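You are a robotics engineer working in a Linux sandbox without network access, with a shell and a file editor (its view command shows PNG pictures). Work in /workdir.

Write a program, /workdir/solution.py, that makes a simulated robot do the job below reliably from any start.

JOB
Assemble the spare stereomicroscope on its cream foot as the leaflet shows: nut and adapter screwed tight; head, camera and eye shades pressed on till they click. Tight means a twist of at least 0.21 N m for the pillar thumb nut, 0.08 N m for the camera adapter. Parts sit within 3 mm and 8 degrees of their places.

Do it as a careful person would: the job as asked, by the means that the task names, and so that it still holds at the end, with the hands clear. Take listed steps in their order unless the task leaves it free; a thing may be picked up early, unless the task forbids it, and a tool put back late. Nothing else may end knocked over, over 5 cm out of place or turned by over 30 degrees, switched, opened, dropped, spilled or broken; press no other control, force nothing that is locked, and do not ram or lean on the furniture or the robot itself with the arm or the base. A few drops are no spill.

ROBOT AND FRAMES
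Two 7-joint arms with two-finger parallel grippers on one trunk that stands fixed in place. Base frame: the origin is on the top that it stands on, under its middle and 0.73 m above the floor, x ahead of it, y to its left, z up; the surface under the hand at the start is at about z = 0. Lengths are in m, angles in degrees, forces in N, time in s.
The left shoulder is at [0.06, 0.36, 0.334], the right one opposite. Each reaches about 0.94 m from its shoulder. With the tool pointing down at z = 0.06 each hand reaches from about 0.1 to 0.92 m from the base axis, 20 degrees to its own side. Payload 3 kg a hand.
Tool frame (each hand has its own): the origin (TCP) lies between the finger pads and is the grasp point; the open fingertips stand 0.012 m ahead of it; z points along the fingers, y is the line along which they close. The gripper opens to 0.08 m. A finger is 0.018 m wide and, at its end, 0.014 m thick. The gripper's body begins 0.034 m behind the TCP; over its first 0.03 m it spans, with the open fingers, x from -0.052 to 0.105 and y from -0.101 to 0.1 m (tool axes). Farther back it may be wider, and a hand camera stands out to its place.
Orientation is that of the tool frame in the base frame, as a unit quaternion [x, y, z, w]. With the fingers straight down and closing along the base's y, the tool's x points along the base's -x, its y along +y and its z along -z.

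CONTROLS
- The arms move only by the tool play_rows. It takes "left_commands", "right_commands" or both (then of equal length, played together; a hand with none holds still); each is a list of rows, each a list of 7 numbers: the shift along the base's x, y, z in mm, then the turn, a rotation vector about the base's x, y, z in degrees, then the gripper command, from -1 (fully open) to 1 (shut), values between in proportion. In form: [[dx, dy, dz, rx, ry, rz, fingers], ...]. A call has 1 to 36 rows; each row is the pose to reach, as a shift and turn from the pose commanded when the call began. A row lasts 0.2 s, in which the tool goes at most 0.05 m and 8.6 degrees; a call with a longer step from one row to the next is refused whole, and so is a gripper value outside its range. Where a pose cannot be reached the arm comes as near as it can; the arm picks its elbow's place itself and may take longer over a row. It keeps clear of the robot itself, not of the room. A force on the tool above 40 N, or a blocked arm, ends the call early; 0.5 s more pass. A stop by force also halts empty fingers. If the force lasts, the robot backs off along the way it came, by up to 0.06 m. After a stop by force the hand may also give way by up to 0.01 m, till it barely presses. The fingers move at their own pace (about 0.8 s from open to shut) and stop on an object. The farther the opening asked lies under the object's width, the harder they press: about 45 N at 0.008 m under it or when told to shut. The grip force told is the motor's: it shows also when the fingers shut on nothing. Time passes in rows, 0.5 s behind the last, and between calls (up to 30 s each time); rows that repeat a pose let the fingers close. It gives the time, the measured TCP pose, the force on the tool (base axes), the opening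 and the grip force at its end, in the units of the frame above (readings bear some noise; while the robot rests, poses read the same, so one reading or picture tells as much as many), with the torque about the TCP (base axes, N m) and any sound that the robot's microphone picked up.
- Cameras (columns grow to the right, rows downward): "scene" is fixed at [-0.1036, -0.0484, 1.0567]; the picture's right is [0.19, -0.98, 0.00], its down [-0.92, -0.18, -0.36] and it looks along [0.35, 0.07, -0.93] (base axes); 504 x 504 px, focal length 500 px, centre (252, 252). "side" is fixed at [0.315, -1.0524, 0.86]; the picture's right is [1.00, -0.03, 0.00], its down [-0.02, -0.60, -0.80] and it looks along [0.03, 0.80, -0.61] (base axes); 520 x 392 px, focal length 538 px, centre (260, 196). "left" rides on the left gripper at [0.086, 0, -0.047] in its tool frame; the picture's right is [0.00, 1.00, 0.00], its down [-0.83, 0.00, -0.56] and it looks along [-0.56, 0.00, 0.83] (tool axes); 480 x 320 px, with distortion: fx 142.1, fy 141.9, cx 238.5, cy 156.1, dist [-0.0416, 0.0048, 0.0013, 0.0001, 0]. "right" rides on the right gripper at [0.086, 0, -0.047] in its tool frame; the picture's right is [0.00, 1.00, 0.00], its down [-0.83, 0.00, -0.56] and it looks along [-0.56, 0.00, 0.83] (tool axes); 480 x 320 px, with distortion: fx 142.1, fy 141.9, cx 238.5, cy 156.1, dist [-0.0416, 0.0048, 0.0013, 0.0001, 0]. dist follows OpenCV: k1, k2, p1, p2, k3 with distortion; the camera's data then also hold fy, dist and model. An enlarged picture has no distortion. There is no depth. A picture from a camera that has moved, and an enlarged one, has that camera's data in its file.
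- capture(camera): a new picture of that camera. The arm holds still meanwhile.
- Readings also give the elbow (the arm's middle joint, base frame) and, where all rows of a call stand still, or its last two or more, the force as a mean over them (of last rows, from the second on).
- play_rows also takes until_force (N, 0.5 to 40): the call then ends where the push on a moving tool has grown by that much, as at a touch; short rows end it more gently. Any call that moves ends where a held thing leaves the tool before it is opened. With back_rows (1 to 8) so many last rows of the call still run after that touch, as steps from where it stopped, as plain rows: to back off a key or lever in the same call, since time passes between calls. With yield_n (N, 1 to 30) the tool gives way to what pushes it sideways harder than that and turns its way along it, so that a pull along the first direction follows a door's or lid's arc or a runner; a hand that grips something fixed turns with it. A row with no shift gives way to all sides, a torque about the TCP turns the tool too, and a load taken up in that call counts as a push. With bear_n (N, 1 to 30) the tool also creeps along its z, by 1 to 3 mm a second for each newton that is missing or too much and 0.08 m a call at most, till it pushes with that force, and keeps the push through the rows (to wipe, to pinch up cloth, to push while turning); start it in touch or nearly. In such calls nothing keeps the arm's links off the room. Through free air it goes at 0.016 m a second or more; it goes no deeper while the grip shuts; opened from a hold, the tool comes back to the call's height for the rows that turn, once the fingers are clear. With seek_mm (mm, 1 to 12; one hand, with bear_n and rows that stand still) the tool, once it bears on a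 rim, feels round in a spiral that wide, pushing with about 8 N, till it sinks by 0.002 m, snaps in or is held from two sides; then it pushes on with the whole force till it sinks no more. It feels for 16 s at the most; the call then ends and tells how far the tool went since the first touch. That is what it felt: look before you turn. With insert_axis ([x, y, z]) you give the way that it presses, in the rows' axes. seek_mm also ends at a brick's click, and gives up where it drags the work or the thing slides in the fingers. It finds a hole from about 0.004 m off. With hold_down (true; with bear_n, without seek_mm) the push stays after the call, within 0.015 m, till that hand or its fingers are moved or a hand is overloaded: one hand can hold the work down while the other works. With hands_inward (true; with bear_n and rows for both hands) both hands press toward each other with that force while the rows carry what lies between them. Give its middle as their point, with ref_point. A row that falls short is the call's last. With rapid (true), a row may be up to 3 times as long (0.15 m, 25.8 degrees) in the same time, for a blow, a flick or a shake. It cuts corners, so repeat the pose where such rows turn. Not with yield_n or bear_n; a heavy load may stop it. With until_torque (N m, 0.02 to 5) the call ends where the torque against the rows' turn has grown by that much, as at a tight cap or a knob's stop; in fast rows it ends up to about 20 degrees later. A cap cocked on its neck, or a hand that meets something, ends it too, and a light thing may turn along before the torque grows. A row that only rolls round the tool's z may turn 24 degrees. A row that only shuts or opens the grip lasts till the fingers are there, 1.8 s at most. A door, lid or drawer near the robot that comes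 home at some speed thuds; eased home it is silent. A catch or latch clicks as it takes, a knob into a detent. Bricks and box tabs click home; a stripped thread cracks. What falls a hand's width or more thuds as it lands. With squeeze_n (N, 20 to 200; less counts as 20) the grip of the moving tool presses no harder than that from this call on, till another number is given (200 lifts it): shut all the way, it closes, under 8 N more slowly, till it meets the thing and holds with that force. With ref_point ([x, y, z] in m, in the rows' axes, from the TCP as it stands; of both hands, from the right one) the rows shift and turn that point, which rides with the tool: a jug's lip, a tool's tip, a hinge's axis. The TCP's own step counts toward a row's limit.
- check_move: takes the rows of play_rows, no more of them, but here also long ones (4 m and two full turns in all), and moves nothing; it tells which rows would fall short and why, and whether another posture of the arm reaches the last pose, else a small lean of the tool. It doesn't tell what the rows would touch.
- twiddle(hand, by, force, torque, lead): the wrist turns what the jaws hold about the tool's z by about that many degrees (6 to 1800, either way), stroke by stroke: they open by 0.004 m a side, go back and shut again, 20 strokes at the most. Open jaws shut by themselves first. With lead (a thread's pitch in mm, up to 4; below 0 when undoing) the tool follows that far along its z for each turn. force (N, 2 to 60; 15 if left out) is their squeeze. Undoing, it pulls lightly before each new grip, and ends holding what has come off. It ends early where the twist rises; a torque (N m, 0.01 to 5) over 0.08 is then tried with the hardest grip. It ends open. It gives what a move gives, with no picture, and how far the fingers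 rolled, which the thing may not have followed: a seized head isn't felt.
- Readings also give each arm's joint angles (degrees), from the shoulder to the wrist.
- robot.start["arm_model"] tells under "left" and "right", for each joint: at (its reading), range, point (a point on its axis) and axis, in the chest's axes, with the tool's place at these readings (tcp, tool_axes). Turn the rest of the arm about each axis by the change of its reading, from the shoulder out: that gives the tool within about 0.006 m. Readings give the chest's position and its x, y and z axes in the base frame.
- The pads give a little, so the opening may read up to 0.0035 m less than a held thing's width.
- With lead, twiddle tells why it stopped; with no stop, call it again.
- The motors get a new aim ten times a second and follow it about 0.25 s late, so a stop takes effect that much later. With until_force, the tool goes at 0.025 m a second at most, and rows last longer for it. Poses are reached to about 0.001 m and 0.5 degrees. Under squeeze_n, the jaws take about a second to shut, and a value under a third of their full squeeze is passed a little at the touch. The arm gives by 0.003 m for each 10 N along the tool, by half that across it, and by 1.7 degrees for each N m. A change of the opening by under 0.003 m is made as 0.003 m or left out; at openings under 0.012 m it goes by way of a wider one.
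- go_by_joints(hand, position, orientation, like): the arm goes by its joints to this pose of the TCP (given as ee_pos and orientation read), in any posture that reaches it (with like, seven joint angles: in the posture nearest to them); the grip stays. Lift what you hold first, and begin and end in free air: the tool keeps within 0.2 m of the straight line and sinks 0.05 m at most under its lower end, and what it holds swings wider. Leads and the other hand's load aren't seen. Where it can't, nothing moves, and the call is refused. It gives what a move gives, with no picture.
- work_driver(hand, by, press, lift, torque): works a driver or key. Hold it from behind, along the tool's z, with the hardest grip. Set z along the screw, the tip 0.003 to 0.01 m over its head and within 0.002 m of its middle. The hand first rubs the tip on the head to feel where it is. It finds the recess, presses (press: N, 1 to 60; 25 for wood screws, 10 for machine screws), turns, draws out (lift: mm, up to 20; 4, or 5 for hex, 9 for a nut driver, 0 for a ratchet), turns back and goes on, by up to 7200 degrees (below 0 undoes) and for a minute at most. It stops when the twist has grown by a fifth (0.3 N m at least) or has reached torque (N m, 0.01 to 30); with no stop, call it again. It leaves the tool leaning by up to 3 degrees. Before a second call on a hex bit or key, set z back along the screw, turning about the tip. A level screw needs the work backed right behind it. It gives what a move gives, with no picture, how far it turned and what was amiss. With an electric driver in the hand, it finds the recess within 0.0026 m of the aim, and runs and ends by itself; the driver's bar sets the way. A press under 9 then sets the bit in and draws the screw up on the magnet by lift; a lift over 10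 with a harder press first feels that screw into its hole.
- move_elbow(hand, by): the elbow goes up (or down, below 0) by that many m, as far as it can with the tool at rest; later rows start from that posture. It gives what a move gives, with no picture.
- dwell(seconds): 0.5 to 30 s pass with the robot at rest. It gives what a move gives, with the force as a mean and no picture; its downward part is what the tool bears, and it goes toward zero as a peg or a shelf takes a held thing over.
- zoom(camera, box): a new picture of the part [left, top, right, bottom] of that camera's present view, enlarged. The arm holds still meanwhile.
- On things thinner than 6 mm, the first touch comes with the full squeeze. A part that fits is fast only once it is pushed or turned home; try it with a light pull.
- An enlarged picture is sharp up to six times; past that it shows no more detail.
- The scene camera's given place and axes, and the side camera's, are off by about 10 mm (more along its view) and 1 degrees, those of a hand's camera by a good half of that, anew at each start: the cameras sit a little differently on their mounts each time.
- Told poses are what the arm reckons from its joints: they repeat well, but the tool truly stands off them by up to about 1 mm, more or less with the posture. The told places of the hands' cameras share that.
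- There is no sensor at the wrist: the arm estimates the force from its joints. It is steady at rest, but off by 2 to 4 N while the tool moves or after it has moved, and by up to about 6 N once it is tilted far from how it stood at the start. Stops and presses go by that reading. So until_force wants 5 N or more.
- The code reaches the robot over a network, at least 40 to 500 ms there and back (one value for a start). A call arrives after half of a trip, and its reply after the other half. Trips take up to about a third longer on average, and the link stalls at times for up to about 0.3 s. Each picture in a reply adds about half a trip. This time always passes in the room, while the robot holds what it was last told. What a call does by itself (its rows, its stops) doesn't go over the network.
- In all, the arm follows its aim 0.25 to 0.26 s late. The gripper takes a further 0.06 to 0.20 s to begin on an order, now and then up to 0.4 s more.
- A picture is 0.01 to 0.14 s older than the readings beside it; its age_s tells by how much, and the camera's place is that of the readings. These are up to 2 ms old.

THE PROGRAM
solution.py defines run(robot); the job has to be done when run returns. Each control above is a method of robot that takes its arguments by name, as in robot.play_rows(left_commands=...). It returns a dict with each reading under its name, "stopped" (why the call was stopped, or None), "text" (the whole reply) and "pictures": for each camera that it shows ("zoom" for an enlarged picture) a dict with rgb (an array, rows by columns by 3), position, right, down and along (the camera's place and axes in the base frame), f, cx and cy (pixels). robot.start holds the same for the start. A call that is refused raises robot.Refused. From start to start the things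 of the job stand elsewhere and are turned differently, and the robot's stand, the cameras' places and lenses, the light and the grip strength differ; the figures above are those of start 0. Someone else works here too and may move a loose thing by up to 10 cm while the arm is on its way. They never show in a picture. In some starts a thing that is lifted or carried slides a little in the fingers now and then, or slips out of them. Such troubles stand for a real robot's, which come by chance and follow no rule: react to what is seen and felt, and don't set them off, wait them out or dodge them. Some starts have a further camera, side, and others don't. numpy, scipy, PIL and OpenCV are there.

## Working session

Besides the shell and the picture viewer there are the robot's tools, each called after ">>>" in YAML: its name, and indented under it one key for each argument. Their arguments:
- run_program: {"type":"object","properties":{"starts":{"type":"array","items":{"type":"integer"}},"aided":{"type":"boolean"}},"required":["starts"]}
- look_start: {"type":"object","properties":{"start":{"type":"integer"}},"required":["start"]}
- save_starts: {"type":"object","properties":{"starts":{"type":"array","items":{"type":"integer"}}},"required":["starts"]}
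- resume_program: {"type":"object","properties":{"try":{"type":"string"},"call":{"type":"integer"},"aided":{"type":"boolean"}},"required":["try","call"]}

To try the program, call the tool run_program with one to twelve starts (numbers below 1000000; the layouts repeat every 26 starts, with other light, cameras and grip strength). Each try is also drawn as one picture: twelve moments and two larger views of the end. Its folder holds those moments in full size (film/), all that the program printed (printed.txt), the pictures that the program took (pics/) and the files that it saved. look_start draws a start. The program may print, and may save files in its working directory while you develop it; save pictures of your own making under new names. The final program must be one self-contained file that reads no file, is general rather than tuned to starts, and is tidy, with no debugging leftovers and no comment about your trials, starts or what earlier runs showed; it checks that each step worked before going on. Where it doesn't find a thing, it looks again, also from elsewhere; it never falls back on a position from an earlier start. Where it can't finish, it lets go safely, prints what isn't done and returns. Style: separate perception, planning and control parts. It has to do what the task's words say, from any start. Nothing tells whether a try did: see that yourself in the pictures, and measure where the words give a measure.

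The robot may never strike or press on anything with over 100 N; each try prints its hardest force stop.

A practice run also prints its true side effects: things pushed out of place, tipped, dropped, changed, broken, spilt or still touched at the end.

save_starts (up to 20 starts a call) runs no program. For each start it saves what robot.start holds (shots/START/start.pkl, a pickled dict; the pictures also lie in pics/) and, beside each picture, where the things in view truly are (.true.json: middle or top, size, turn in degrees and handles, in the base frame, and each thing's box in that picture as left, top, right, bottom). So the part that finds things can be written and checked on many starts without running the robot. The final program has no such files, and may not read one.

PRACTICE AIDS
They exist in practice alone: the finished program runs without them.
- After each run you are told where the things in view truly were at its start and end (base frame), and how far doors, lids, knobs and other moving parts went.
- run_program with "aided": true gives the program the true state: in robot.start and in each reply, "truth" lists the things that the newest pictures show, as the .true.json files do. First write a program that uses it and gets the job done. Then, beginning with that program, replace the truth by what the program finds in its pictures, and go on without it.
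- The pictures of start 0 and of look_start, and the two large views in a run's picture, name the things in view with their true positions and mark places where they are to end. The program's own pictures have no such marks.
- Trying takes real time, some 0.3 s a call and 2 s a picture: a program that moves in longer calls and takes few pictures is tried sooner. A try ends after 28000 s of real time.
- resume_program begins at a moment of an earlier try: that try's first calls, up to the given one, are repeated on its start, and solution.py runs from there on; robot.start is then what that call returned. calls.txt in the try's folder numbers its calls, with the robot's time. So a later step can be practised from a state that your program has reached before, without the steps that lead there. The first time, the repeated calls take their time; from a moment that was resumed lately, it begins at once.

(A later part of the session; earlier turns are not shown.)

View /workdir/runs/066_start21/film.png

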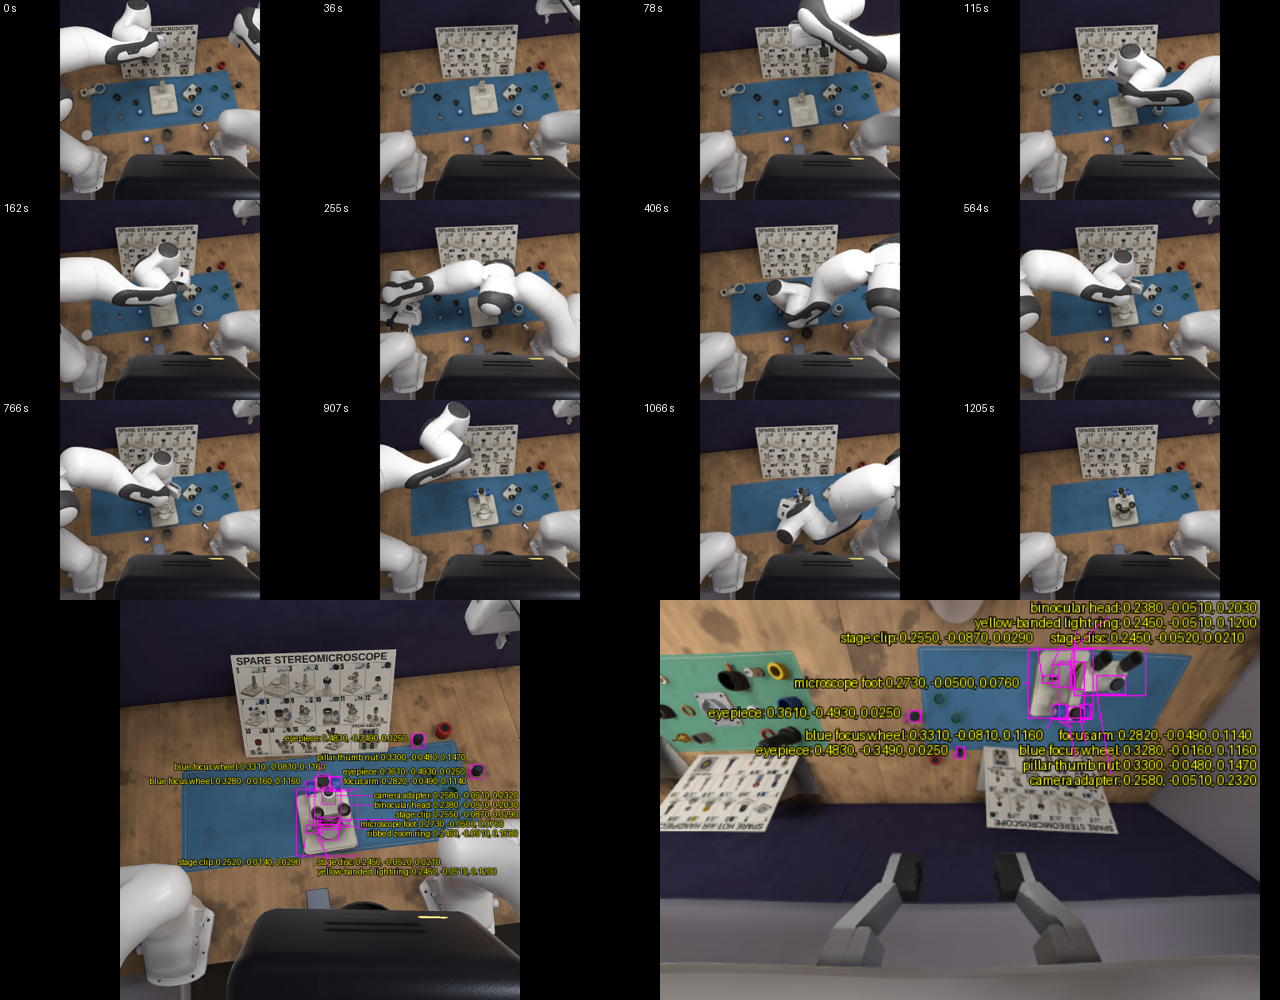

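```bash
cd /workdir; wc -l src/*.py; cat src/g_bench.py
```

```text
   103 src/a_geometry.py
   132 src/b_solids.py
   207 src/b_xkit.py
   307 src/c_vision.py
   162 src/c_wsurvey.py
    95 src/d_kinematics.py
   321 src/e_planning.py
   133 src/f_control.py
   347 src/g_bench.py
   124 src/h_eyes.py
   106 src/i_mover.py
   322 src/j_observer.py
   199 src/k_handler.py
   317 src/l_job.py
  2875 total
# ======================================================================================
# Planning: what is on the bench, and how a part gets from one place to another
# ======================================================================================

@dataclass(eq=False)
class Part:
    kind: Kind
    pose: np.ndarray

    @property
    def centre(self):
        return transform(self.pose, self.kind.centre)

    @property
    def solids(self):
        return placed(self.kind.solids, self.pose)

    @property
    def toppled(self):
        return abs(self.pose[2, 2] - self.kind.usual_rest[2, 2]) > 0.05

    def overlaps(self, other):
        """Whether the two parts' ground plans cut each other by more than a little."""
        plans = [cv2.convexHull(np.float32(transform(p.pose, p.kind.hull)[:, :2] / MM)) for p in (self, other)]
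        return cv2.intersectConvexConvex(*plans)[0] > 0.15 * min(map(cv2.contourArea, plans))

    @property
    def blocks(self):
        return [block_round(solid) for solid in self.solids if solid.top - solid.bottom > 0.5 * MM]


def joined(parts, frame=np.eye(4)):
    """Several parts taken as one."""
    solids = placed([solid for part in parts for solid in part.solids], inverse(frame))
    return Part(Kind("assembly", solids, period=360), frame)


@dataclass
class Bench:
    room: list = field(default_factory=list)        # walls, and what has not been looked at
    fixtures: list = field(default_factory=lambda: [Part(STAND, np.eye(4))])
    fitted: list = field(default_factory=list)      # the foot, and the parts on it in the leaflet's order
    loose: list = field(default_factory=list)
    perched: Part = None                            # a part that sits on its parent but is not home yet
    head_turn: float = 0.0                          # how far the head is turned from its place

    @property
    def foot(self):
        return self.fitted[0]

    def parts(self, *without):
        return [part for part in self.fixtures + self.fitted + self.loose + [self.perched] if part not in (*without, None)]

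    def blocks(self, *without):
        return self.room + [block for part in self.parts(*without) for block in part.blocks]

    def find(self, kind, which=0):
        return [part for part in self.fitted if part.kind is kind][which]

    def parent(self, step):
        return self.find(step.parent, step.which)

    def seat(self, step):
        return self.parent(step).pose @ step.seat

    def level(self, kind):
        """How many loose fits lie between the foot and a part on it."""
        return 0 if kind is FOOT else 1 + self.level(next(step.parent for step in LEAFLET if step.kind is kind))

    def forget(self, part):
        self.loose = [other for other in self.loose if other is not part]
        self.perched = None if part is self.perched else self.perched

    def move_from(self, part, change):
        """Moves a fitted part, and all that were put on after it."""
        for later in filter(None, self.fitted[self.fitted.index(part):] + [self.perched]):
            later.pose = change @ later.pose

    def reseat(self):
        """Puts the fitted parts where they belong on the foot."""
        for part, step in zip(self.fitted[1:], LEAFLET):
            part.pose = self.seat(step) @ turn(z=self.head_turn if step.kind is HEAD else 0)


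@dataclass
class Dock:
    """A place where a part is taken or left: its pose, the turns that make no difference, and the straight way out."""
    pose: np.ndarray
    turns: list
    way: np.ndarray
    length: float
    gape: float             # how much wider than the part the fingers are there
    depth: float = 0.0      # how near to the pose the hand goes
    hull: np.ndarray = None     # points on a part that may as well be drawn out along the fingers
    fall: np.ndarray = None     # how a part that is left on the table settles, in its own frame

    @cached_property
    def poses(self):
        return self.pose @ np.array(self.turns)

    def opening(self, grip):
        return min(grip.width + self.gape, FULLY_OPEN)

    def over_table(self, grip):
        """For each of the turns, whether a hand with this grip comes from above and stays off the table."""
        tools, balls = along(self.poses @ grip.tool, self.way, self.depth), hand_balls(self.opening(grip))
        lowest = (tools[:, 2, :3] @ balls[:, :3].T + tools[:, 2, 3:] - balls[:, 3]).min(axis=1)
        return (tools[:, 2, 2] < 0.3) & (lowest > MM)

    def ways(self, tool, obstacles):
        """The ways out for a tool pose, each with its cost."""
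        if abs(tool[:3, 1] @ self.way) < 0.3:
            yield 0.0, self.way
        if self.hull is not None and -0.98 < tool[2, 2] < -0.4:
            swept = self.hull - np.linspace(0.01, self.length, 8)[:, None, None] * tool[:3, 2]
            if obstacles.clearance(swept, 0.0).min() > 4 * MM:
                yield 1.0, -tool[:3, 2]


def table_dock(part):
    kind, turns = part.kind, part.kind.turns()
    if kind.reversible and part.toppled:
        turns += [choice @ shift(z=2 * kind.centre[2]) @ turn(y=180) for choice in turns]
    return Dock(part.pose, turns, UP, 0.1, 14 * MM, hull=transform(part.pose, kind.outline))


def seat_dock(step, seat):
    return Dock(seat, step.kind.turns(), seat[:3, 2], step.entry * MM + 0.06, 10 * MM,
                step.stop * MM if step.action == "slide" else 0.0)


@dataclass
class Approach:
    """How one arm comes to a dock with a certain grip."""
    cost: float
    dock: Dock
    turn: np.ndarray        # the one chosen of the dock's turns
    way: np.ndarray
    posture: np.ndarray     # at the far end of the way
    inner: np.ndarray       # and at the dock

    @property
    def landing(self):
        """Where a part that is left on the table comes to rest."""
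        return self.dock.pose @ self.turn @ self.dock.fall


@dataclass
class Transfer:
    cost: float
    hand: str
    grip: Grip
    pick: Approach
    place: Approach


def best_approach(planner, grip, dock):
    """The least awkward way to bring a grip to a dock, or None."""
    balls = hand_balls(dock.opening(grip))
    body, fingers = balls[:len(HAND_BALLS)], balls[len(HAND_BALLS):]
    tools, possible = dock.poses @ grip.tool, dock.over_table(grip)
    if possible.any():
        possible[possible] = planner.hand_clearance(along(tools[possible], dock.way, dock.depth), balls) > 0.2 * MM
    options = []
    for choice, tool in itertools.compress(zip(dock.turns, tools), possible):
        for cost, way in dock.ways(tool, planner.obstacles):
            path = [along(tool, way, length) for length in np.linspace(dock.length, dock.depth, 7)]
            body_room = planner.hand_clearance(path, body).min()
            finger_room = planner.hand_clearance(path[:-1] + [along(path[-1], way, 5 * MM)], fingers).min()
            if body_room > 3 * MM and finger_room > 1.5 * MM:
                cost += 4 * shortfall(body_room, 0.025) + 3 * shortfall(finger_room, 0.008)
                options.append((cost, choice, way, path))
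    best = None
    for crowding, choice, way, path in sorted(options, key=lambda option: option[0]):
        if best and crowding > best.cost - 0.5:
            break
        strain, postures = planner.best_run(path)
        if crowding + strain < (best.cost if best else np.inf) and (
                strain < 3 or Router(planner, PARKED, postures[0], balls).promising()):
            best = Approach(crowding + strain, dock, choice, way, postures[0], postures[-1])
    return best


def best_turning(planner, step, part):
    """The best approach to screw a part down, if the hand has room to turn all round; else None."""
    grip, dock = SCREWING_GRIPS[step.kind], seat_dock(step, part.pose)
    sweep = [part.pose @ choice @ mm(z=-step.stop) @ grip.tool for choice in dock.turns]
    return best_approach(planner, grip, dock) if planner.hand_clearance(sweep, HAND_BALLS).min() > 3 * MM else None


def steadying_options(planners, head):
    """The ways to take the head from its side: cost, hand, grip and approach."""
    for (hand, planner), grip in itertools.product(planners.items(), STEADYING_GRIPS):
        approach = best_approach(planner, grip, Dock(head.pose, [np.eye(4)], -(head.pose @ grip.tool)[:3, 2], 0.05, 0.02))
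        if approach:
            yield approach.cost + grip.cost, hand, grip, approach


def best_transfer(planners, choices, source, targets, penalty):
    """The hand and the grip that best suit the source and one of the targets; or None. The targets differ only in
    place and are listed by preference. `penalty` rates a hand and a grip by past trouble."""
    found = []
    choices = [grip for grip in choices if all(dock.over_table(grip).any() for dock in (source, *targets[:1]))]
    for cost, hand, grip in sorted(((grip.cost + penalty(hand, grip), hand, grip) for grip in choices for hand in planners),
                                   key=lambda option: option[0]):
        if len(found) > 20 or any(cost > transfer.cost - 1 for transfer in found):
            break
        pick = best_approach(planners[hand], grip, source)
        place = pick and next(filter(None, (best_approach(planners[hand], grip, target) for target in targets)), None)
        if place:
            found.append(Transfer(cost + pick.cost + place.cost, hand, grip, pick, place))
    return min(found, key=lambda transfer: transfer.cost, default=None)


def pinch(points, tool):
    """What the pads meet of a part's points: the middle, the width, and how many mm the contacts are from the
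    pads' edges. None if the contacts do not face each other."""
    x, y, z = transform(inverse(tool), points).T
    inset = np.minimum(9 * MM - np.abs(x), 11 * MM - np.abs(z - MM))
    if not (inset > 2 * MM).any():
        return None
    low, high = y[inset > -3 * MM].min(), y[inset > -3 * MM].max()
    contacts = [(inset > 2 * MM) & (np.abs(y - side) < 1.2 * MM) for side in (low, high)]
    if not all(contact.any() for contact in contacts) or np.hypot(*(
            along[contacts[0]].mean() - along[contacts[1]].mean() for along in (x, z))) > 4 * MM:
        return None
    return (low + high) / 2, high - low, min(inset[contact].max() for contact in contacts) / MM


def grip_bodies(kind):
    """What a part can be held by: a frame whose y is a way to close the fingers on it, and its points."""
    if not kind.period:
        return [(shift(*kind.centre) @ face, np.vstack([kind.skin[0], kind.hull])) for face in (np.eye(4), turn(x=90))]
    faces = [turn(z=angle) for angle in range(0, int(kind.period), 90)] + [turn(x=90), turn(x=-90)]
    return [(block_round(solid).pose @ face, np.vstack([solid.skin(2 * MM), solid.corners()]))
            for solid in kind.solids if solid.top - solid.bottom > 0.014 for face in faces]


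@cache
def spare_grips(kind):
    """Grips from all round a part, some of them with the fingertips only, for one that does not stand as it should."""
    itself, found = Obstacles(Part(kind, np.eye(4)).blocks), []
    for (frame, points), pitch in itertools.product(grip_bodies(kind), range(-180, 180, 10)):
        for back, aside in itertools.product(range(0, 36, 5), (0, -6, 6, -12, 12, -24, 24, -34, 34)):
            tool = frame @ turn(y=pitch) @ mm(aside, 0, back) @ FINGERS_DOWN
            middle, width, inset = pinch(points, tool) or (0, 0, 0)
            tool, width = tool @ shift(y=middle), round(width, 4)
            if 0.012 < width < 0.064 and all(itself.clearance(carried(tool, balls), balls[:, 3]) > room for balls, room in (
                    (hand_balls(width + 14 * MM), 2.5 * MM), (hand_balls(width + 4 * MM), MM))):
                found.append(Grip(tool, width, 11 - min(inset, 7) + np.linalg.norm(tool[:3, 3] - kind.mass_centre) / 0.012))
    return found


def free_spots(bench):
    """Places on the table that both hands reach, the roomiest first and well apart."""
    spots = np.array([(x, y, 0.04) for x in np.arange(0.2, 0.56, 0.02) for y in np.arange(-0.4, 0.41, 0.02)
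                      if np.hypot(x - 0.06, abs(y) - 0.36) > 0.25])
    room = Obstacles(bench.blocks()).clearance(spots[:, None], 0.06) - 0.1 * np.abs(spots[:, 1]) ** 2
    chosen = []
    for spot in spots[np.argsort(-room)][:np.count_nonzero(room > 0)]:
        if all(np.linalg.norm(spot[:2] - other) > 0.12 for other in chosen):
            chosen.append(tuple(spot[:2]))
    return chosen[:6]


def spot_docks(spots, kind, rest):
    """For each way to leave a part so that it settles in a rest, the docks at these spots."""
    for twin in kind.turns(180) if rest[2, 2] < 0.9 else [np.eye(4)]:
        for pose in kind.leanings(rest @ twin):
            turns = [inverse(pose) @ turn(z=angle) @ pose for angle in range(0, 360, 15)]
            yield [Dock(shift(*spot) @ pose, turns, UP, 0.1, 14 * MM, fall=inverse(pose) @ rest @ twin) for spot in spots]


@dataclass
class Shove:
    """How shut fingers push a part over the table."""
    hand: str
    approach: Approach      # down behind the part
    path: list              # the tool's poses from there on
    change: np.ndarray      # how the part should move


SHOVE_LENGTH, SWIVEL = 0.07, 20.0
SHOVING_GRIPS = [Grip(mm(z=4 + abs(pitch) / 6) @ turn(y=pitch) @ mm(z=12) @ FINGERS_DOWN, 0.0, 0.0)
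                 for pitch in (0, 20, -20, 40)]


def best_push(planners, planners_without, contact, way, change):
    """The best shove at a point of a part's side, along `way` at first, that moves the part by `change`; or None."""
    headings, found = np.array([turn(z=angle) for angle in range(0, 360, 30)]), []
    for room, grip, hand in itertools.product((0.015, 0.024), SHOVING_GRIPS, planners):
        start, planner = shift(*contact - room * way), planners_without[hand]
        touching = shift(*contact - 0.01 * way) @ headings @ grip.tool
        paths = [[blend(start @ choice @ grip.tool, change @ tool, share) for share in np.linspace(0, 1, 7)]
                 for choice, tool in zip(headings, touching)]
        free = ((planner.hand_clearance(paths, hand_balls(0.0)).min(axis=1) > 2 * MM)
                & (planners[hand].hand_clearance(touching, HAND_BALLS) > 2 * MM))
        dock = Dock(start, list(headings[free]), UP, 0.1, 0.0, hull=start[None, :3, 3] + 0.01 * UP)
        approach = free.any() and best_approach(planners[hand], grip, dock)
        if approach:
            path = next(path for path, choice in zip(paths, headings) if np.allclose(choice, approach.turn))
            runs, (count,) = planner.foresee(approach.inner[None], path)
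            cost = approach.cost + planner.strain(runs)[0]
            if count == len(path) and cost < np.inf:
                found.append((cost, Shove(hand, approach, path, change)))
    return min(found, key=lambda option: option[0], default=(0, None))[1]


def shoving_ways(bench, part):
    """The free directions in which a shove takes a part toward more room, the best first."""
    others, spots = Obstacles(bench.blocks(part)), np.array(free_spots(bench) or [(0.3, 0)])
    hull = transform(part.pose, part.kind.outline)

    def promise(move):
        place = part.centre + move
        return others.clearance((place + 0.05 * UP)[None], 0.1) - np.linalg.norm(spots - place[:2], axis=1).min() / 2

    ways = [way for way in (turn(z=angle)[:3, 0] for angle in range(0, 360, 20))
            if promise(SHOVE_LENGTH * way) > promise(0) + 0.005
            and others.clearance(hull + np.linspace(0.01, SHOVE_LENGTH + 0.01, 8)[:, None, None] * way, 0.0).min() > MM]
    return sorted(ways, key=lambda way: -promise(SHOVE_LENGTH * way))


def best_shove(planners, planners_without, bench, part):
    """A shove for a part that lies where no hand can take it, or None."""
    middle, hull = transform(part.pose, part.kind.mass_centre) * (1, 1, 0), transform(part.pose, part.kind.hull)
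    shoves = (best_push(planners, planners_without, middle + ((hull - middle) @ way).min() * way, way,
                        shift(*SHOVE_LENGTH * way)) for way in shoving_ways(bench, part))
    return next(filter(None, shoves), None)


def best_swivel(planners, planners_without, bench, angle, home):
    """A shove at the end of one of the foot's sides that turns it by an angle and keeps it near `home`; or None.
    The foot then turns about a point near its far end."""
    foot, others, options = bench.foot.pose, Obstacles(bench.blocks(*bench.fitted)), []
    hull, sense = joined(bench.fitted).kind.outline, np.sign(angle)
    for side, (depth, width) in zip(range(0, 360, 90), 2 * [(72, 56), (87, 42)]):
        frame = foot @ turn(z=side)
        pivot = frame @ mm(y=-90 * sense)
        changes = np.array([pivot @ turn(z=share * angle) @ inverse(pivot) for share in (0.4, 0.8, 1.2, 1)])
        if others.clearance(carried(changes, hull), 0.0).min() > 0.01:
            contact = (frame @ mm(depth, width * sense))[:3, 3]
            options.append((gap(changes[-1] @ foot, home), contact, -frame[:3, 0], changes[-1]))
    shoves = (best_push(planners, planners_without, *push) for _, *push in sorted(options, key=lambda option: option[0]))
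    return next(filter(None, shoves), None)
```

```bash
cd /workdir; cat src/l_job.py
```

```text
# ======================================================================================
# The job
# ======================================================================================

class Job:
    ATTEMPTS = 12
    AWKWARD = 11        # the cost of a transfer from which it is worth making way for a better one

    def __init__(self, robot):
        self.bench = Bench()
        self.mover = Mover(Link(robot), self.bench)
        self.observer = Observer(self.mover)
        self.surveyor = Surveyor(self.mover, self.observer)
        self.handler = Handler(self.mover, self.observer)
        self.troubles, self.attempted, self.relayed = [], None, []

    def penalty(self, hand, grip):
        """What speaks against a hand and a grip from the troubles of the present step."""
        surplus = sum(1 if hand == other else -1 for other, _ in self.troubles)
        return 3 * max(surplus, 0) + 3 * sum(grip is used for _, used in self.troubles)

    def holder(self):
        return next((hand for hand, load in self.mover.loads.items() if load), None)

    def plan_fetch(self, part, step, *without):
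        """The best transfer of a part to its seat, or None. A part to be pressed has to be held near its axis."""
        perched, choices = part is self.bench.perched, part.kind.grips
        source = replace(seat_dock(step, part.pose), depth=0.0) if perched else table_dock(part)
        if part.toppled and not perched:
            choices = choices + [grip for grip in spare_grips(part.kind)
                                 if step.action != "press" or np.hypot(*grip.tool[:2, 3]) < 0.016]
        return best_transfer(self.mover.planners(part, *without), choices, source,
                             [seat_dock(step, self.bench.seat(step))], self.penalty)

    def plan_relay(self, part, spots, *without):
        """The best transfer of a part to one of the spots, the right way up or else as near to that as can be; or None."""
        kind, source, planners = part.kind, table_dock(part), self.mover.planners(part, *without)
        spare = [grip for grip in spare_grips(kind) if source.over_table(grip).any()]
        for rest in [kind.usual_rest] + [rest for rest in kind.rests[1:] if rest[2, 2] > part.pose[2, 2] - 0.1]:
            best = None
            for targets in spot_docks(spots, kind, rest):
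                transfer = best_transfer(planners, kind.grips + spare, source, targets, self.penalty)
                if transfer and (not best or transfer.cost < best.cost - 2):
                    best = transfer
                if best and best.cost < self.AWKWARD:
                    break
            if best:
                return best
        return None

    def redirect(self, hand, docks):
        """Plans anew where a hand takes its load, as it holds it now. Tells whether one of the docks will do."""
        load, planner = self.mover.loads[hand], self.mover.planner(hand)
        grip = Grip(inverse(load.in_tool), load.grip.width, 0.0)
        place = next(filter(None, (best_approach(planner, grip, dock) for dock in docks)), None)
        load.place = place or load.place
        return bool(place)

    def put_down(self, hand):
        kind, spots = self.mover.loads[hand].part.kind, free_spots(self.bench)
        places = (dock for rest in kind.rests for docks in spot_docks(spots, kind, rest) for dock in docks)
        if not self.redirect(hand, places):
            raise Trouble(f"there is no place to put the {kind.name} down")
        self.handler.set_down(hand)

    def next_move(self, part, step, *without):
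        """The transfer that best takes a part toward its seat, straight or by way of the table, and the whole cost."""
        straight = self.plan_fetch(part, step, *without)
        options = [(straight.cost if straight else np.inf, straight)]
        spots = free_spots(self.bench) if options[0][0] > self.AWKWARD else []
        while relay := spots and self.plan_relay(part, spots, *without):
            landed = Part(part.kind, relay.place.landing)
            after = self.plan_fetch(landed, step, part, *without)
            if after or part.toppled:
                options.append((relay.cost + (after.cost if after else 25) + 15 * self.relayed.count(part), relay))
                break
            spots.remove(min(spots, key=lambda spot: np.linalg.norm(spot - landed.centre[:2])))
        return min(options, key=lambda option: option[0])

    def in_the_way(self, part, step, limit):
        """The loose parts without which a part would get toward its seat for less than `limit`, the worst first."""
        others = [other for other in self.bench.loose if other is not part]
        cost, transfer = self.next_move(part, step, *others)
        if cost >= limit:
            return []
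        hindrances = {}
        for other in others:
            planner = self.mover.planner(transfer.hand, part, *(rest for rest in others if rest is not other))
            hindered = best_transfer({transfer.hand: planner}, [transfer.grip], transfer.pick.dock, [transfer.place.dock],
                                     self.penalty)
            hindrances[other] = hindered.cost - transfer.cost if hindered else np.inf
        return sorted((other for other in others if hindrances[other] > 2), key=hindrances.get, reverse=True)

    def choose(self, step):
        """The part to move next for this step, and its transfer if it has one."""
        self.bench.reseat()
        parts = [self.bench.perched] if self.bench.perched else [p for p in self.bench.loose if p.kind is step.kind]
        cost, transfer, part = min(((*self.next_move(part, step), part) for part in sorted(parts, key=lambda p: p.toppled)),
                                   key=lambda option: option[0])
        for hindered in parts if cost > self.AWKWARD + 4 else ():
            for other in self.in_the_way(hindered, step, cost - 8):
                relay = self.relayed.count(other) < 2 and self.plan_relay(other, free_spots(self.bench))
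                if relay and relay.cost < cost - 4:
                    return other, relay
        return part, transfer

    def push_clear(self, part, step):
        """Shoves a part to where it can be taken. One that is out of reach for that too is looked for anew."""
        seat, planners = seat_dock(step, self.bench.seat(step)), self.mover.planners(part)
        if part is self.bench.perched or not any(best_approach(planner, grip, seat)
                                                 for planner in planners.values() for grip in part.kind.grips):
            raise Trouble(f"no hand can get at the seat of the {part.kind.name}")
        shove = best_shove(self.mover.planners(), planners, self.bench, part)
        if not shove:
            self.bench.forget(part)
            raise Surprise(f"no hand can take the {part.kind.name} where it lies")
        part.pose = self.handler.shove(shove, part, 10)
        self.observer.examine(part, 0.03)
        if part not in self.bench.loose:
            raise Surprise(f"the {part.kind.name} has rolled away")

    def carry(self, transfer, part, step):
        """Picks a part up, and sets it down again if it is bound for the table. Tells whether it is still held."""
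        self.attempted = transfer.hand, transfer.grip
        self.handler.pick(transfer, part, step)
        if transfer.place.dock.fall is not None:
            self.relayed.append(part)
            self.handler.set_down(transfer.hand)
        return bool(self.holder())

    def clear_foot(self, step):
        """Takes one of the parts next to the foot to a roomy spot. Tells whether there was one to take."""
        for part in sorted(self.bench.loose, key=lambda part: gap(part.pose, self.bench.foot.pose))[:4]:
            relay = part not in self.relayed and self.plan_relay(part, free_spots(self.bench))
            if relay:
                self.carry(relay, part, step)
                return True
        return False

    def square_foot(self, step):
        """Turns the foot, if need be, till its axles point to the left and the right, where the hands get at them."""
        bench, home = self.bench, self.bench.foot.pose
        allowed = 14 if len(bench.fitted) == 1 else 18
        for _ in range(20):
            angle = wrap(90 - heading(bench.foot.pose), 180)
            if abs(angle) < allowed:
                return
            swivel = best_swivel(self.mover.planners(), self.mover.planners(*bench.fitted), bench,
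                                 np.clip(angle, -SWIVEL, SWIVEL), home)
            if swivel:
                bench.foot.pose = self.handler.shove(swivel, bench.foot, 26)
                bench.reseat()
                self.surveyor.measure_foot()
                allowed = 8
            elif abs(angle) < 18 or not self.clear_foot(step):
                return

    def fetch(self, step):
        """Takes a part for this step with a hand that can bring it to its seat, after any moves that this needs."""
        if step.kind in self.surveyor.missing() and not any(part.kind is step.kind for part in self.bench.loose):
            self.surveyor.review(step.kind)
        self.square_foot(step)
        for _ in range(8):
            part, transfer = self.choose(step)
            if not transfer:
                self.push_clear(part, step)
            elif self.carry(transfer, part, step):
                return
        raise Trouble(f"the {step.kind.name} gets no nearer to its seat")

    def steady_head(self, offset, step=None):
        """Takes the head from its side and sets it right, so that the other hand has room for a step's screwing."""
        options = steadying_options(self.mover.planners(), self.bench.find(HEAD))
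        for _, hand, grip, approach in sorted(options, key=lambda option: option[0] + self.penalty(*option[1:3])):
            planner = self.mover.planner(other_hand(hand), self.bench.perched, other_posture=approach.inner)
            if step is None or best_turning(planner, step, self.bench.perched):
                self.attempted = hand, grip
                return self.handler.steady_head(hand, grip, approach, offset)
        raise Trouble("no hand can steady the head")

    def tighten(self, step):
        """Screws the perched part down. Returns the hand that did it."""
        if step.parent is HEAD:
            self.steady_head(turn(z=self.bench.head_turn), step)
        part, grip = self.bench.perched, SCREWING_GRIPS[step.kind]
        options = [(approach.cost + self.penalty(hand, grip), hand, approach)
                   for hand, planner in self.mover.planners(part).items()
                   for approach in [best_turning(planner, step, part)] if approach]
        if not options:
            raise Trouble(f"no hand can turn the {step.kind.name}")
        _, hand, approach = min(options, key=lambda option: option[0])
        if not self.handler.screw(hand, approach, step):
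            self.handler.inspect(hand, step)
            raise Trouble(f"the {step.kind.name} turns without getting tight")
        return hand

    def place(self, step):
        """Puts this step's part on its parent. Returns the hand that did it."""
        if not self.holder():
            self.fetch(step)
        hand = self.holder()
        self.handler.mount(hand, step)
        return hand

    def attempt(self, step):
        if step.action == "press":
            self.place(step)
            return
        if step.action != "screw":
            hand = self.place(step)
        else:
            if not self.bench.perched:
                self.handler.inspect(self.place(step), step)
            hand = self.tighten(step)
        offset = self.handler.inspect(hand, step)
        askew = abs(wrap(heading(offset), step.kind.period)) if step.kind.period else 0
        if offset[2, 3] > 2.8 * MM or max(angle_between(offset[:3, 2], UP), askew) > 6:
            raise Trouble(f"the {step.kind.name} sits {offset[2, 3] / MM:.0f} mm high and {askew:.0f} degrees off")

    def free_hands(self):
        """Gets the hands out of their docks. Returns the hand, if any, that left its load in its dock."""
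        emptied = None
        for hand, arm in self.mover.arms.items():
            load, docked = self.mover.loads[hand], self.mover.exits[hand] is not None
            if hand != self.mover.steadying:
                self.mover.withdraw(hand)
            if load and not arm.grasps(load.grip.width):
                self.mover.loads[hand], emptied = None, hand if docked else None
        self.handler.free_head()
        return emptied

    def over_seat(self, hand, step):
        aside = (inverse(self.bench.seat(step)) @ self.mover.arms[hand].pose)[:2, 3]
        return np.linalg.norm(aside) < step.kind.radius + 0.02

    def recover(self, step, trouble):
        """Finds out how things stand after a trouble. A part that would not go in twice is put down for a new grip."""
        emptied = self.free_hands()
        if emptied and self.over_seat(emptied, step):
            with suppress(Surprise):
                self.handler.inspect(emptied, step)
        if isinstance(trouble, Surprise):
            self.surveyor.review(step.kind)
        hand = self.holder()
        if hand:
            load = self.mover.loads[hand]
            load.failures += 1
            if load.failures > 1 or load.part.kind is not step.kind or not self.redirect(
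                    hand, [seat_dock(step, self.bench.seat(step))]):
                self.put_down(hand)

    def prepare(self):
        self.mover.lift_hands()
        for _ in range(3):
            try:
                return self.surveyor.explore()
            except Trouble as trouble:
                print(f"Looking over the bench: {trouble}")
        raise Trouble("the bench could not be surveyed")

    def do(self, step):
        self.troubles, self.attempted, self.relayed, last = [], None, [], None
        for _ in range(self.ATTEMPTS):
            try:
                if last:
                    self.recover(step, last)
                self.attempt(step)
            except Trouble as trouble:
                print(f"{step.kind.name}: {trouble}")
                self.troubles += [self.attempted] if self.attempted else []
                self.attempted, last = None, trouble
            else:
                self.bench.fitted.append(Part(step.kind, self.bench.seat(step)))
                self.bench.perched = None
                return
        raise Trouble(f"the {step.kind.name} could not be fitted")

    def centre_head(self):
        """Looks whether the pressing has pushed or turned the head aside in its loose fit, and sets it right."""
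        for attempt in range(4):
            offset, head = self.observer.head_offset(), self.bench.find(HEAD)
            carried = self.bench.fitted[self.bench.fitted.index(head):]
            centres = transform(inverse(head.pose), [part.centre for part in carried])
            miss = np.linalg.norm(transform(offset, centres) - centres, axis=1).max() / MM
            if miss < (2, 2, 2.5, 3)[attempt]:
                return
            if attempt < 3:
                with suppress(Trouble):
                    self.steady_head(offset)
                self.free_hands()
        raise Trouble(f"the head stays {miss:.0f} mm beside its place")

    def let_go(self):
        """Puts down what is still held and takes both arms away, as far as that can be done safely."""
        with suppress(Trouble):
            self.free_hands()
            if self.holder():
                self.put_down(self.holder())
        for hand in HANDS:
            with suppress(Trouble):
                self.mover.park(hand)

    def run(self):
        try:
            self.prepare()
            for step in LEAFLET:
                self.do(step)
            self.centre_head()
            print("The microscope is assembled.")
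        except Trouble as trouble:
            left = [step.kind.name for step in LEAFLET[max(len(self.bench.fitted) - 1, 0):]]
            print(f"Stopped: {trouble}. Not fitted: {', '.join(left) or 'nothing'}.")
        self.let_go()


def run(robot):
    Job(robot).run()
```

```bash
cd /workdir; cat src/k_handler.py; cat dev/posmap.py; cat dev/yawmap.py
```

```text
# ======================================================================================
# Control: taking, fitting, pressing and screwing
# ======================================================================================

class Handler:
    """Does the hands' work, and checks by look and feel that each piece of it came off."""

    STROKE = 160

    def __init__(self, mover, observer):
        self.mover, self.observer, self.bench, self.link = mover, observer, mover.bench, mover.link

    def measure(self, views, part, step):
        if part is self.bench.perched:
            self.observer.find_on_seat(views[-1], step)
        else:
            self.observer.find_loose(views, part, 0.015 if len(views) == 1 else 0)

    def reach(self, hand, grip, approach, part, step):
        """Puts the open fingers round a part, after measuring it from afar and from close by."""
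        arm, way = self.mover.arms[hand], approach.way
        arm.asked_opening = approach.dock.opening(grip)
        self.mover.arrive(hand, approach)
        views = [self.observer.look(hand, part.centre, part.kind.radius + 0.025)]
        self.measure(views, part, step)
        tool = part.pose @ approach.turn @ grip.tool
        hover = ((transform(part.pose, part.kind.hull) - tool[:3, 3]) @ way).max() + 0.028
        arm.move(along(tool, way, hover))
        views.append(self.observer.look(hand, part.centre, part.kind.radius + 0.01))
        self.measure(views, part, step)
        tool = part.pose @ approach.turn @ grip.tool
        arm.move(arm.steered(along(tool, way, hover - 0.008)))
        arm.touch(tool, 8, 0.005)
        if gap(arm.pose, tool) > 4 * MM:
            raise Surprise(f"the fingers met something on their way to the {part.kind.name}")

    def grasp(self, hand, grip, name):
        arm = self.mover.arms[hand]
        opening = arm.asked_opening
        arm.close()
        if not arm.grasps(grip.width):
            closed = arm.opening
            arm.open(opening)
            raise Surprise(f"the fingers closed to {closed / MM:.0f} mm, which does not fit the {name}")

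    def pick(self, transfer, part, step):
        hand, arm = transfer.hand, self.mover.arms[transfer.hand]
        self.reach(hand, transfer.grip, transfer.pick, part, step)
        in_tool = inverse(arm.pose) @ part.pose @ transfer.pick.turn
        self.grasp(hand, transfer.grip, part.kind.name)
        self.bench.forget(part)
        self.mover.loads[hand] = Load(part, transfer.grip, in_tool, in_tool, transfer.place)
        self.mover.withdraw(hand)

    def check_hold(self, hand):
        load = self.mover.loads[hand]
        if not self.mover.arms[hand].grasps(load.grip.width):
            raise Surprise(f"the {load.part.kind.name} is no longer between the fingers")

    def release(self, hand, gape):
        self.mover.arms[hand].open(self.mover.arms[hand].opening + gape)
        self.mover.loads[hand] = None
        self.mover.withdraw(hand)

    def set_down(self, hand):
        """Leaves the held part on the table, at the place planned for it."""
        arm, load = self.mover.arms[hand], self.mover.loads[hand]
        self.mover.arrive(hand, load.place)
        self.check_hold(hand)
        self.observer.find_load(hand)
        tool = load.place.dock.pose @ load.place.turn @ inverse(load.in_tool)
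        arm.move(along(tool, UP, 0.025))
        arm.touch(along(tool, UP, -0.008), 6)
        load.part.pose = load.place.landing
        self.bench.loose.append(load.part)
        self.release(hand, load.place.dock.gape)

    def shove(self, shove, part, force):
        """Pushes a part over the table with shut fingers, no harder than `force`. Returns where it should be then."""
        arm, start, end = self.mover.arms[shove.hand], shove.path[0], shove.path[-1]
        arm.asked_opening = 0.0
        self.mover.arrive(shove.hand, shove.approach)
        arm.touch(start, 10, 0.005)
        if gap(arm.pose, start) > 6 * MM:
            raise Surprise(f"the fingers met something on their way behind the {part.kind.name}")
        arm.touch(end, force, 0.005)
        done = 1 - gap(arm.pose, end) / gap(start, end)
        arm.move(start)
        self.mover.withdraw(shove.hand)
        arm.asked_opening = FULLY_OPEN
        return blend(part.pose, shove.change @ part.pose, done)

    def aim_at_seat(self, hand, step, height):
        """The tool pose that holds the load so many mm above its seat."""
        load = self.mover.loads[hand]
        return self.bench.seat(step) @ load.place.turn @ mm(z=height) @ inverse(load.in_tool)

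    def height(self, hand, step):
        """How many mm the load is above its seat."""
        return (inverse(self.bench.seat(step)) @ self.mover.arms[hand].pose @ self.mover.loads[hand].in_tool)[2, 3] / MM

    def bring(self, hand, step):
        """Holds the load just short of its parent, in line with its seat."""
        arm, load = self.mover.arms[hand], self.mover.loads[hand]
        self.mover.arrive(hand, load.place)
        self.check_hold(hand)
        self.observer.find_load(hand)
        mouth = transform(self.bench.seat(step), (0, 0, step.entry * MM))
        views = [self.observer.look(hand, mouth - 0.02 * UP, 0.1)]
        self.observer.find_assembly(views[0])
        self.observer.find_seat(views, step, True)
        arm.move(self.aim_at_seat(hand, step, step.entry + 16))
        self.observer.find_load(hand)
        mouth = transform(self.bench.seat(step), (0, 0, (step.entry - 10) * MM))
        held = transform(arm.pose @ load.in_tool, step.kind.centre)
        views.append(self.observer.look(hand, (mouth + held) / 2, step.kind.radius + 0.02))
        self.observer.find_seat(views, step, False)
        self.check_hold(hand)
        for height in (9, 4):
            arm.move(arm.steered(self.aim_at_seat(hand, step, step.entry + height)))

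    def insert(self, hand, step):
        """Pushes the load lightly onto its parent, and feels for the hole if it meets a rim."""
        arm, way = self.mover.arms[hand], self.bench.seat(step)[:3, 2]
        goal, enough = (step.stop, 60) if step.action == "slide" else (-5, step.stop + 2.5)
        for attempt in range(3):
            if attempt:
                arm.seek(-way)
            arm.touch(self.aim_at_seat(hand, step, goal), 7, 0.002)
            self.check_hold(hand)
            if step.action == "screw" and self.height(hand, step) < step.stop - 4:
                raise Trouble(f"the {step.kind.name} has gone down beside its thread")
            if self.height(hand, step) < enough:
                return
        raise Trouble(f"the {step.kind.name} stays {self.height(hand, step):.0f} mm above its seat")

    def press(self, hand, step, clicks):
        """Pushes harder and harder till there have been more clicks than `clicks`."""
        for force in np.append(np.arange(10, step.effort, 4), [step.effort] * 2):
            if self.link.clicks == clicks:
                self.mover.arms[hand].feel(self.aim_at_seat(hand, step, -14), float(force), 0.002)
        if self.link.clicks == clicks:
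            raise Trouble(f"the {step.kind.name} did not click")

    def mount(self, hand, step):
        """Fits the load and lets go of it."""
        self.bring(hand, step)
        clicks = self.link.clicks
        self.insert(hand, step)
        if step.action == "press":
            self.press(hand, step, clicks)
        self.release(hand, self.mover.loads[hand].place.dock.gape)

    def inspect(self, hand, step):
        """Looks at this step's part on its parent. Returns its pose relative to its seat."""
        centre = transform(self.bench.seat(step), step.kind.centre)
        self.observer.find_on_seat(self.observer.look(hand, centre, step.kind.radius + 0.035), step)
        return inverse(self.bench.seat(step)) @ self.bench.perched.pose

    def steady_head(self, hand, grip, approach, offset):
        """Takes hold of the head from the side and brings it back from an offset to its place."""
        arm, head = self.mover.arms[hand], self.bench.find(HEAD)
        arm.asked_opening = approach.dock.opening(grip)
        self.mover.arrive(hand, approach)
        tool = head.pose @ grip.tool
        arm.move(along(tool, approach.way, 0.03))
        arm.touch(tool, 7)
        if gap(arm.pose, tool) > 4 * MM:
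            raise Surprise("the fingers met something on their way to the head")
        self.grasp(hand, grip, head.kind.name)
        self.mover.steadying = hand
        goal = head.pose @ inverse(offset)
        arm.follow([pose @ inverse(head.pose) @ arm.aim for pose in fine_path([head.pose, goal], MM, 3)[1:]])
        swing = goal @ inverse(head.pose)
        self.bench.move_from(head, swing)
        self.bench.head_turn, self.mover.exits[hand] = 0.0, swing @ self.mover.exits[hand]

    def free_head(self):
        hand, self.mover.steadying = self.mover.steadying, None
        if hand:
            self.release(hand, 0.02)

    def screw(self, hand, approach, step):
        """Turns a part that sits on its thread, centring the hand anew for each stroke. Tells whether it got tight."""
        arm = self.mover.arms[hand]
        self.reach(hand, SCREWING_GRIPS[step.kind], approach, self.bench.perched, step)
        height = np.clip((inverse(self.bench.seat(step)) @ self.bench.perched.pose)[2, 3] / MM, 0, step.stop)
        centred, opening, tight = arm.aim, arm.asked_opening, False
        for turns in np.arange(0, height / step.pitch + 2.5, self.STROKE / 360):
            arm.unwind(centred @ mm(z=min(turns * step.pitch, height)), self.STROKE / 2)
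            tight = arm.twiddle(self.STROKE, step.effort, step.pitch)
            arm.open(opening)
            if tight:
                break
        self.mover.withdraw(hand)
        self.free_head()
        return tight


import sys; A=sys.argv[1:]; sys.argv=sys.argv[:1]
exec(open('/workdir/dev/sim.py').read())
src=open('/workdir/dev/yawmap.py').read(); exec(src[src.index('def costs'):src.index('n=int')])
names='dis cl1 cl2 col arm nut scr wh1 wh2 lig obj zoo hea ada hol cam ey1 ey2 sh1 sh2'.split()
yaw=int(A[0]); XS=(.2,.23,.26,.29,.32,.35,.38,.41,.44)
print('yaw',yaw,*['%8.2f'%x for x in XS])
for y,n in ((-.18,9),(-.12,9),(-.06,11),(0,1),(.08,0),(.15,2),(.22,20),(.29,14)):
    j=make(n); row=[]
    for x in XS:
        c=np.array(costs(j,shift(x,y)@turn(z=yaw))); k=c.argmax()
        row.append('%8s'%(('%.0f'%c[k] if c[k]<99 else 'X%d'%np.isinf(c).sum())+names[k]))
    print('%6.2f'%y,*row,'easel',tw(j.bench.fixtures[1].pose)[[0,1,5]],flush=True)
import sys; A=sys.argv[1:]; sys.argv=sys.argv[:1]
exec(open('/workdir/dev/sim.py').read())
def costs(j,pose):
    b=j.bench; b.loose=[]; b.fitted=[Part(FOOT,pose)]; out=[]
    for step in LEAFLET:
        pl=j.mover.planners(); d=seat_dock(step,b.seat(step)); best=np.inf
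        for g in sorted(step.kind.grips,key=lambda g:g.cost):
            for h in pl:
                if g.cost<best-1:
                    a=best_approach(pl[h],g,d)
                    if a: best=min(best,a.cost+g.cost)
        out.append(best)
        if step.action=='screw':
            part=b.perched=Part(step.kind,b.seat(step)@mm(z=step.stop)); best=np.inf
            if step.parent is HEAD:
                for c,h,g,a in sorted(steadying_options(j.mover.planners(),b.find(HEAD)),key=lambda o:o[0]):
                    t=best_turning(j.mover.planner(other_hand(h),part,other_posture=a.inner),step,part)
                    if t: best=c+t.cost; break
            else: best=min([t.cost for p in j.mover.planners(part).values() for t in [best_turning(p,step,part)] if t],default=np.inf)
            out.append(best); b.perched=None
        b.fitted.append(Part(step.kind,b.seat(step)))
    return out
n=int(A[0]); j=make(n); p0=j.bench.foot.pose
print('     dis cl1 cl2 col arm nut scr wh1 wh2 lig obj zoo hea ada hol cam ey1 ey2 sh1 sh2')
for yaw in eval(A[1]):
    t=time.time(); c=costs(j,shift(*p0[:2,3])@turn(z=yaw)); print('%4d'%yaw,*['%3.0f'%x if x<99 else '  X' for x in c],round(time.time()-t),'s',flush=True)
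```

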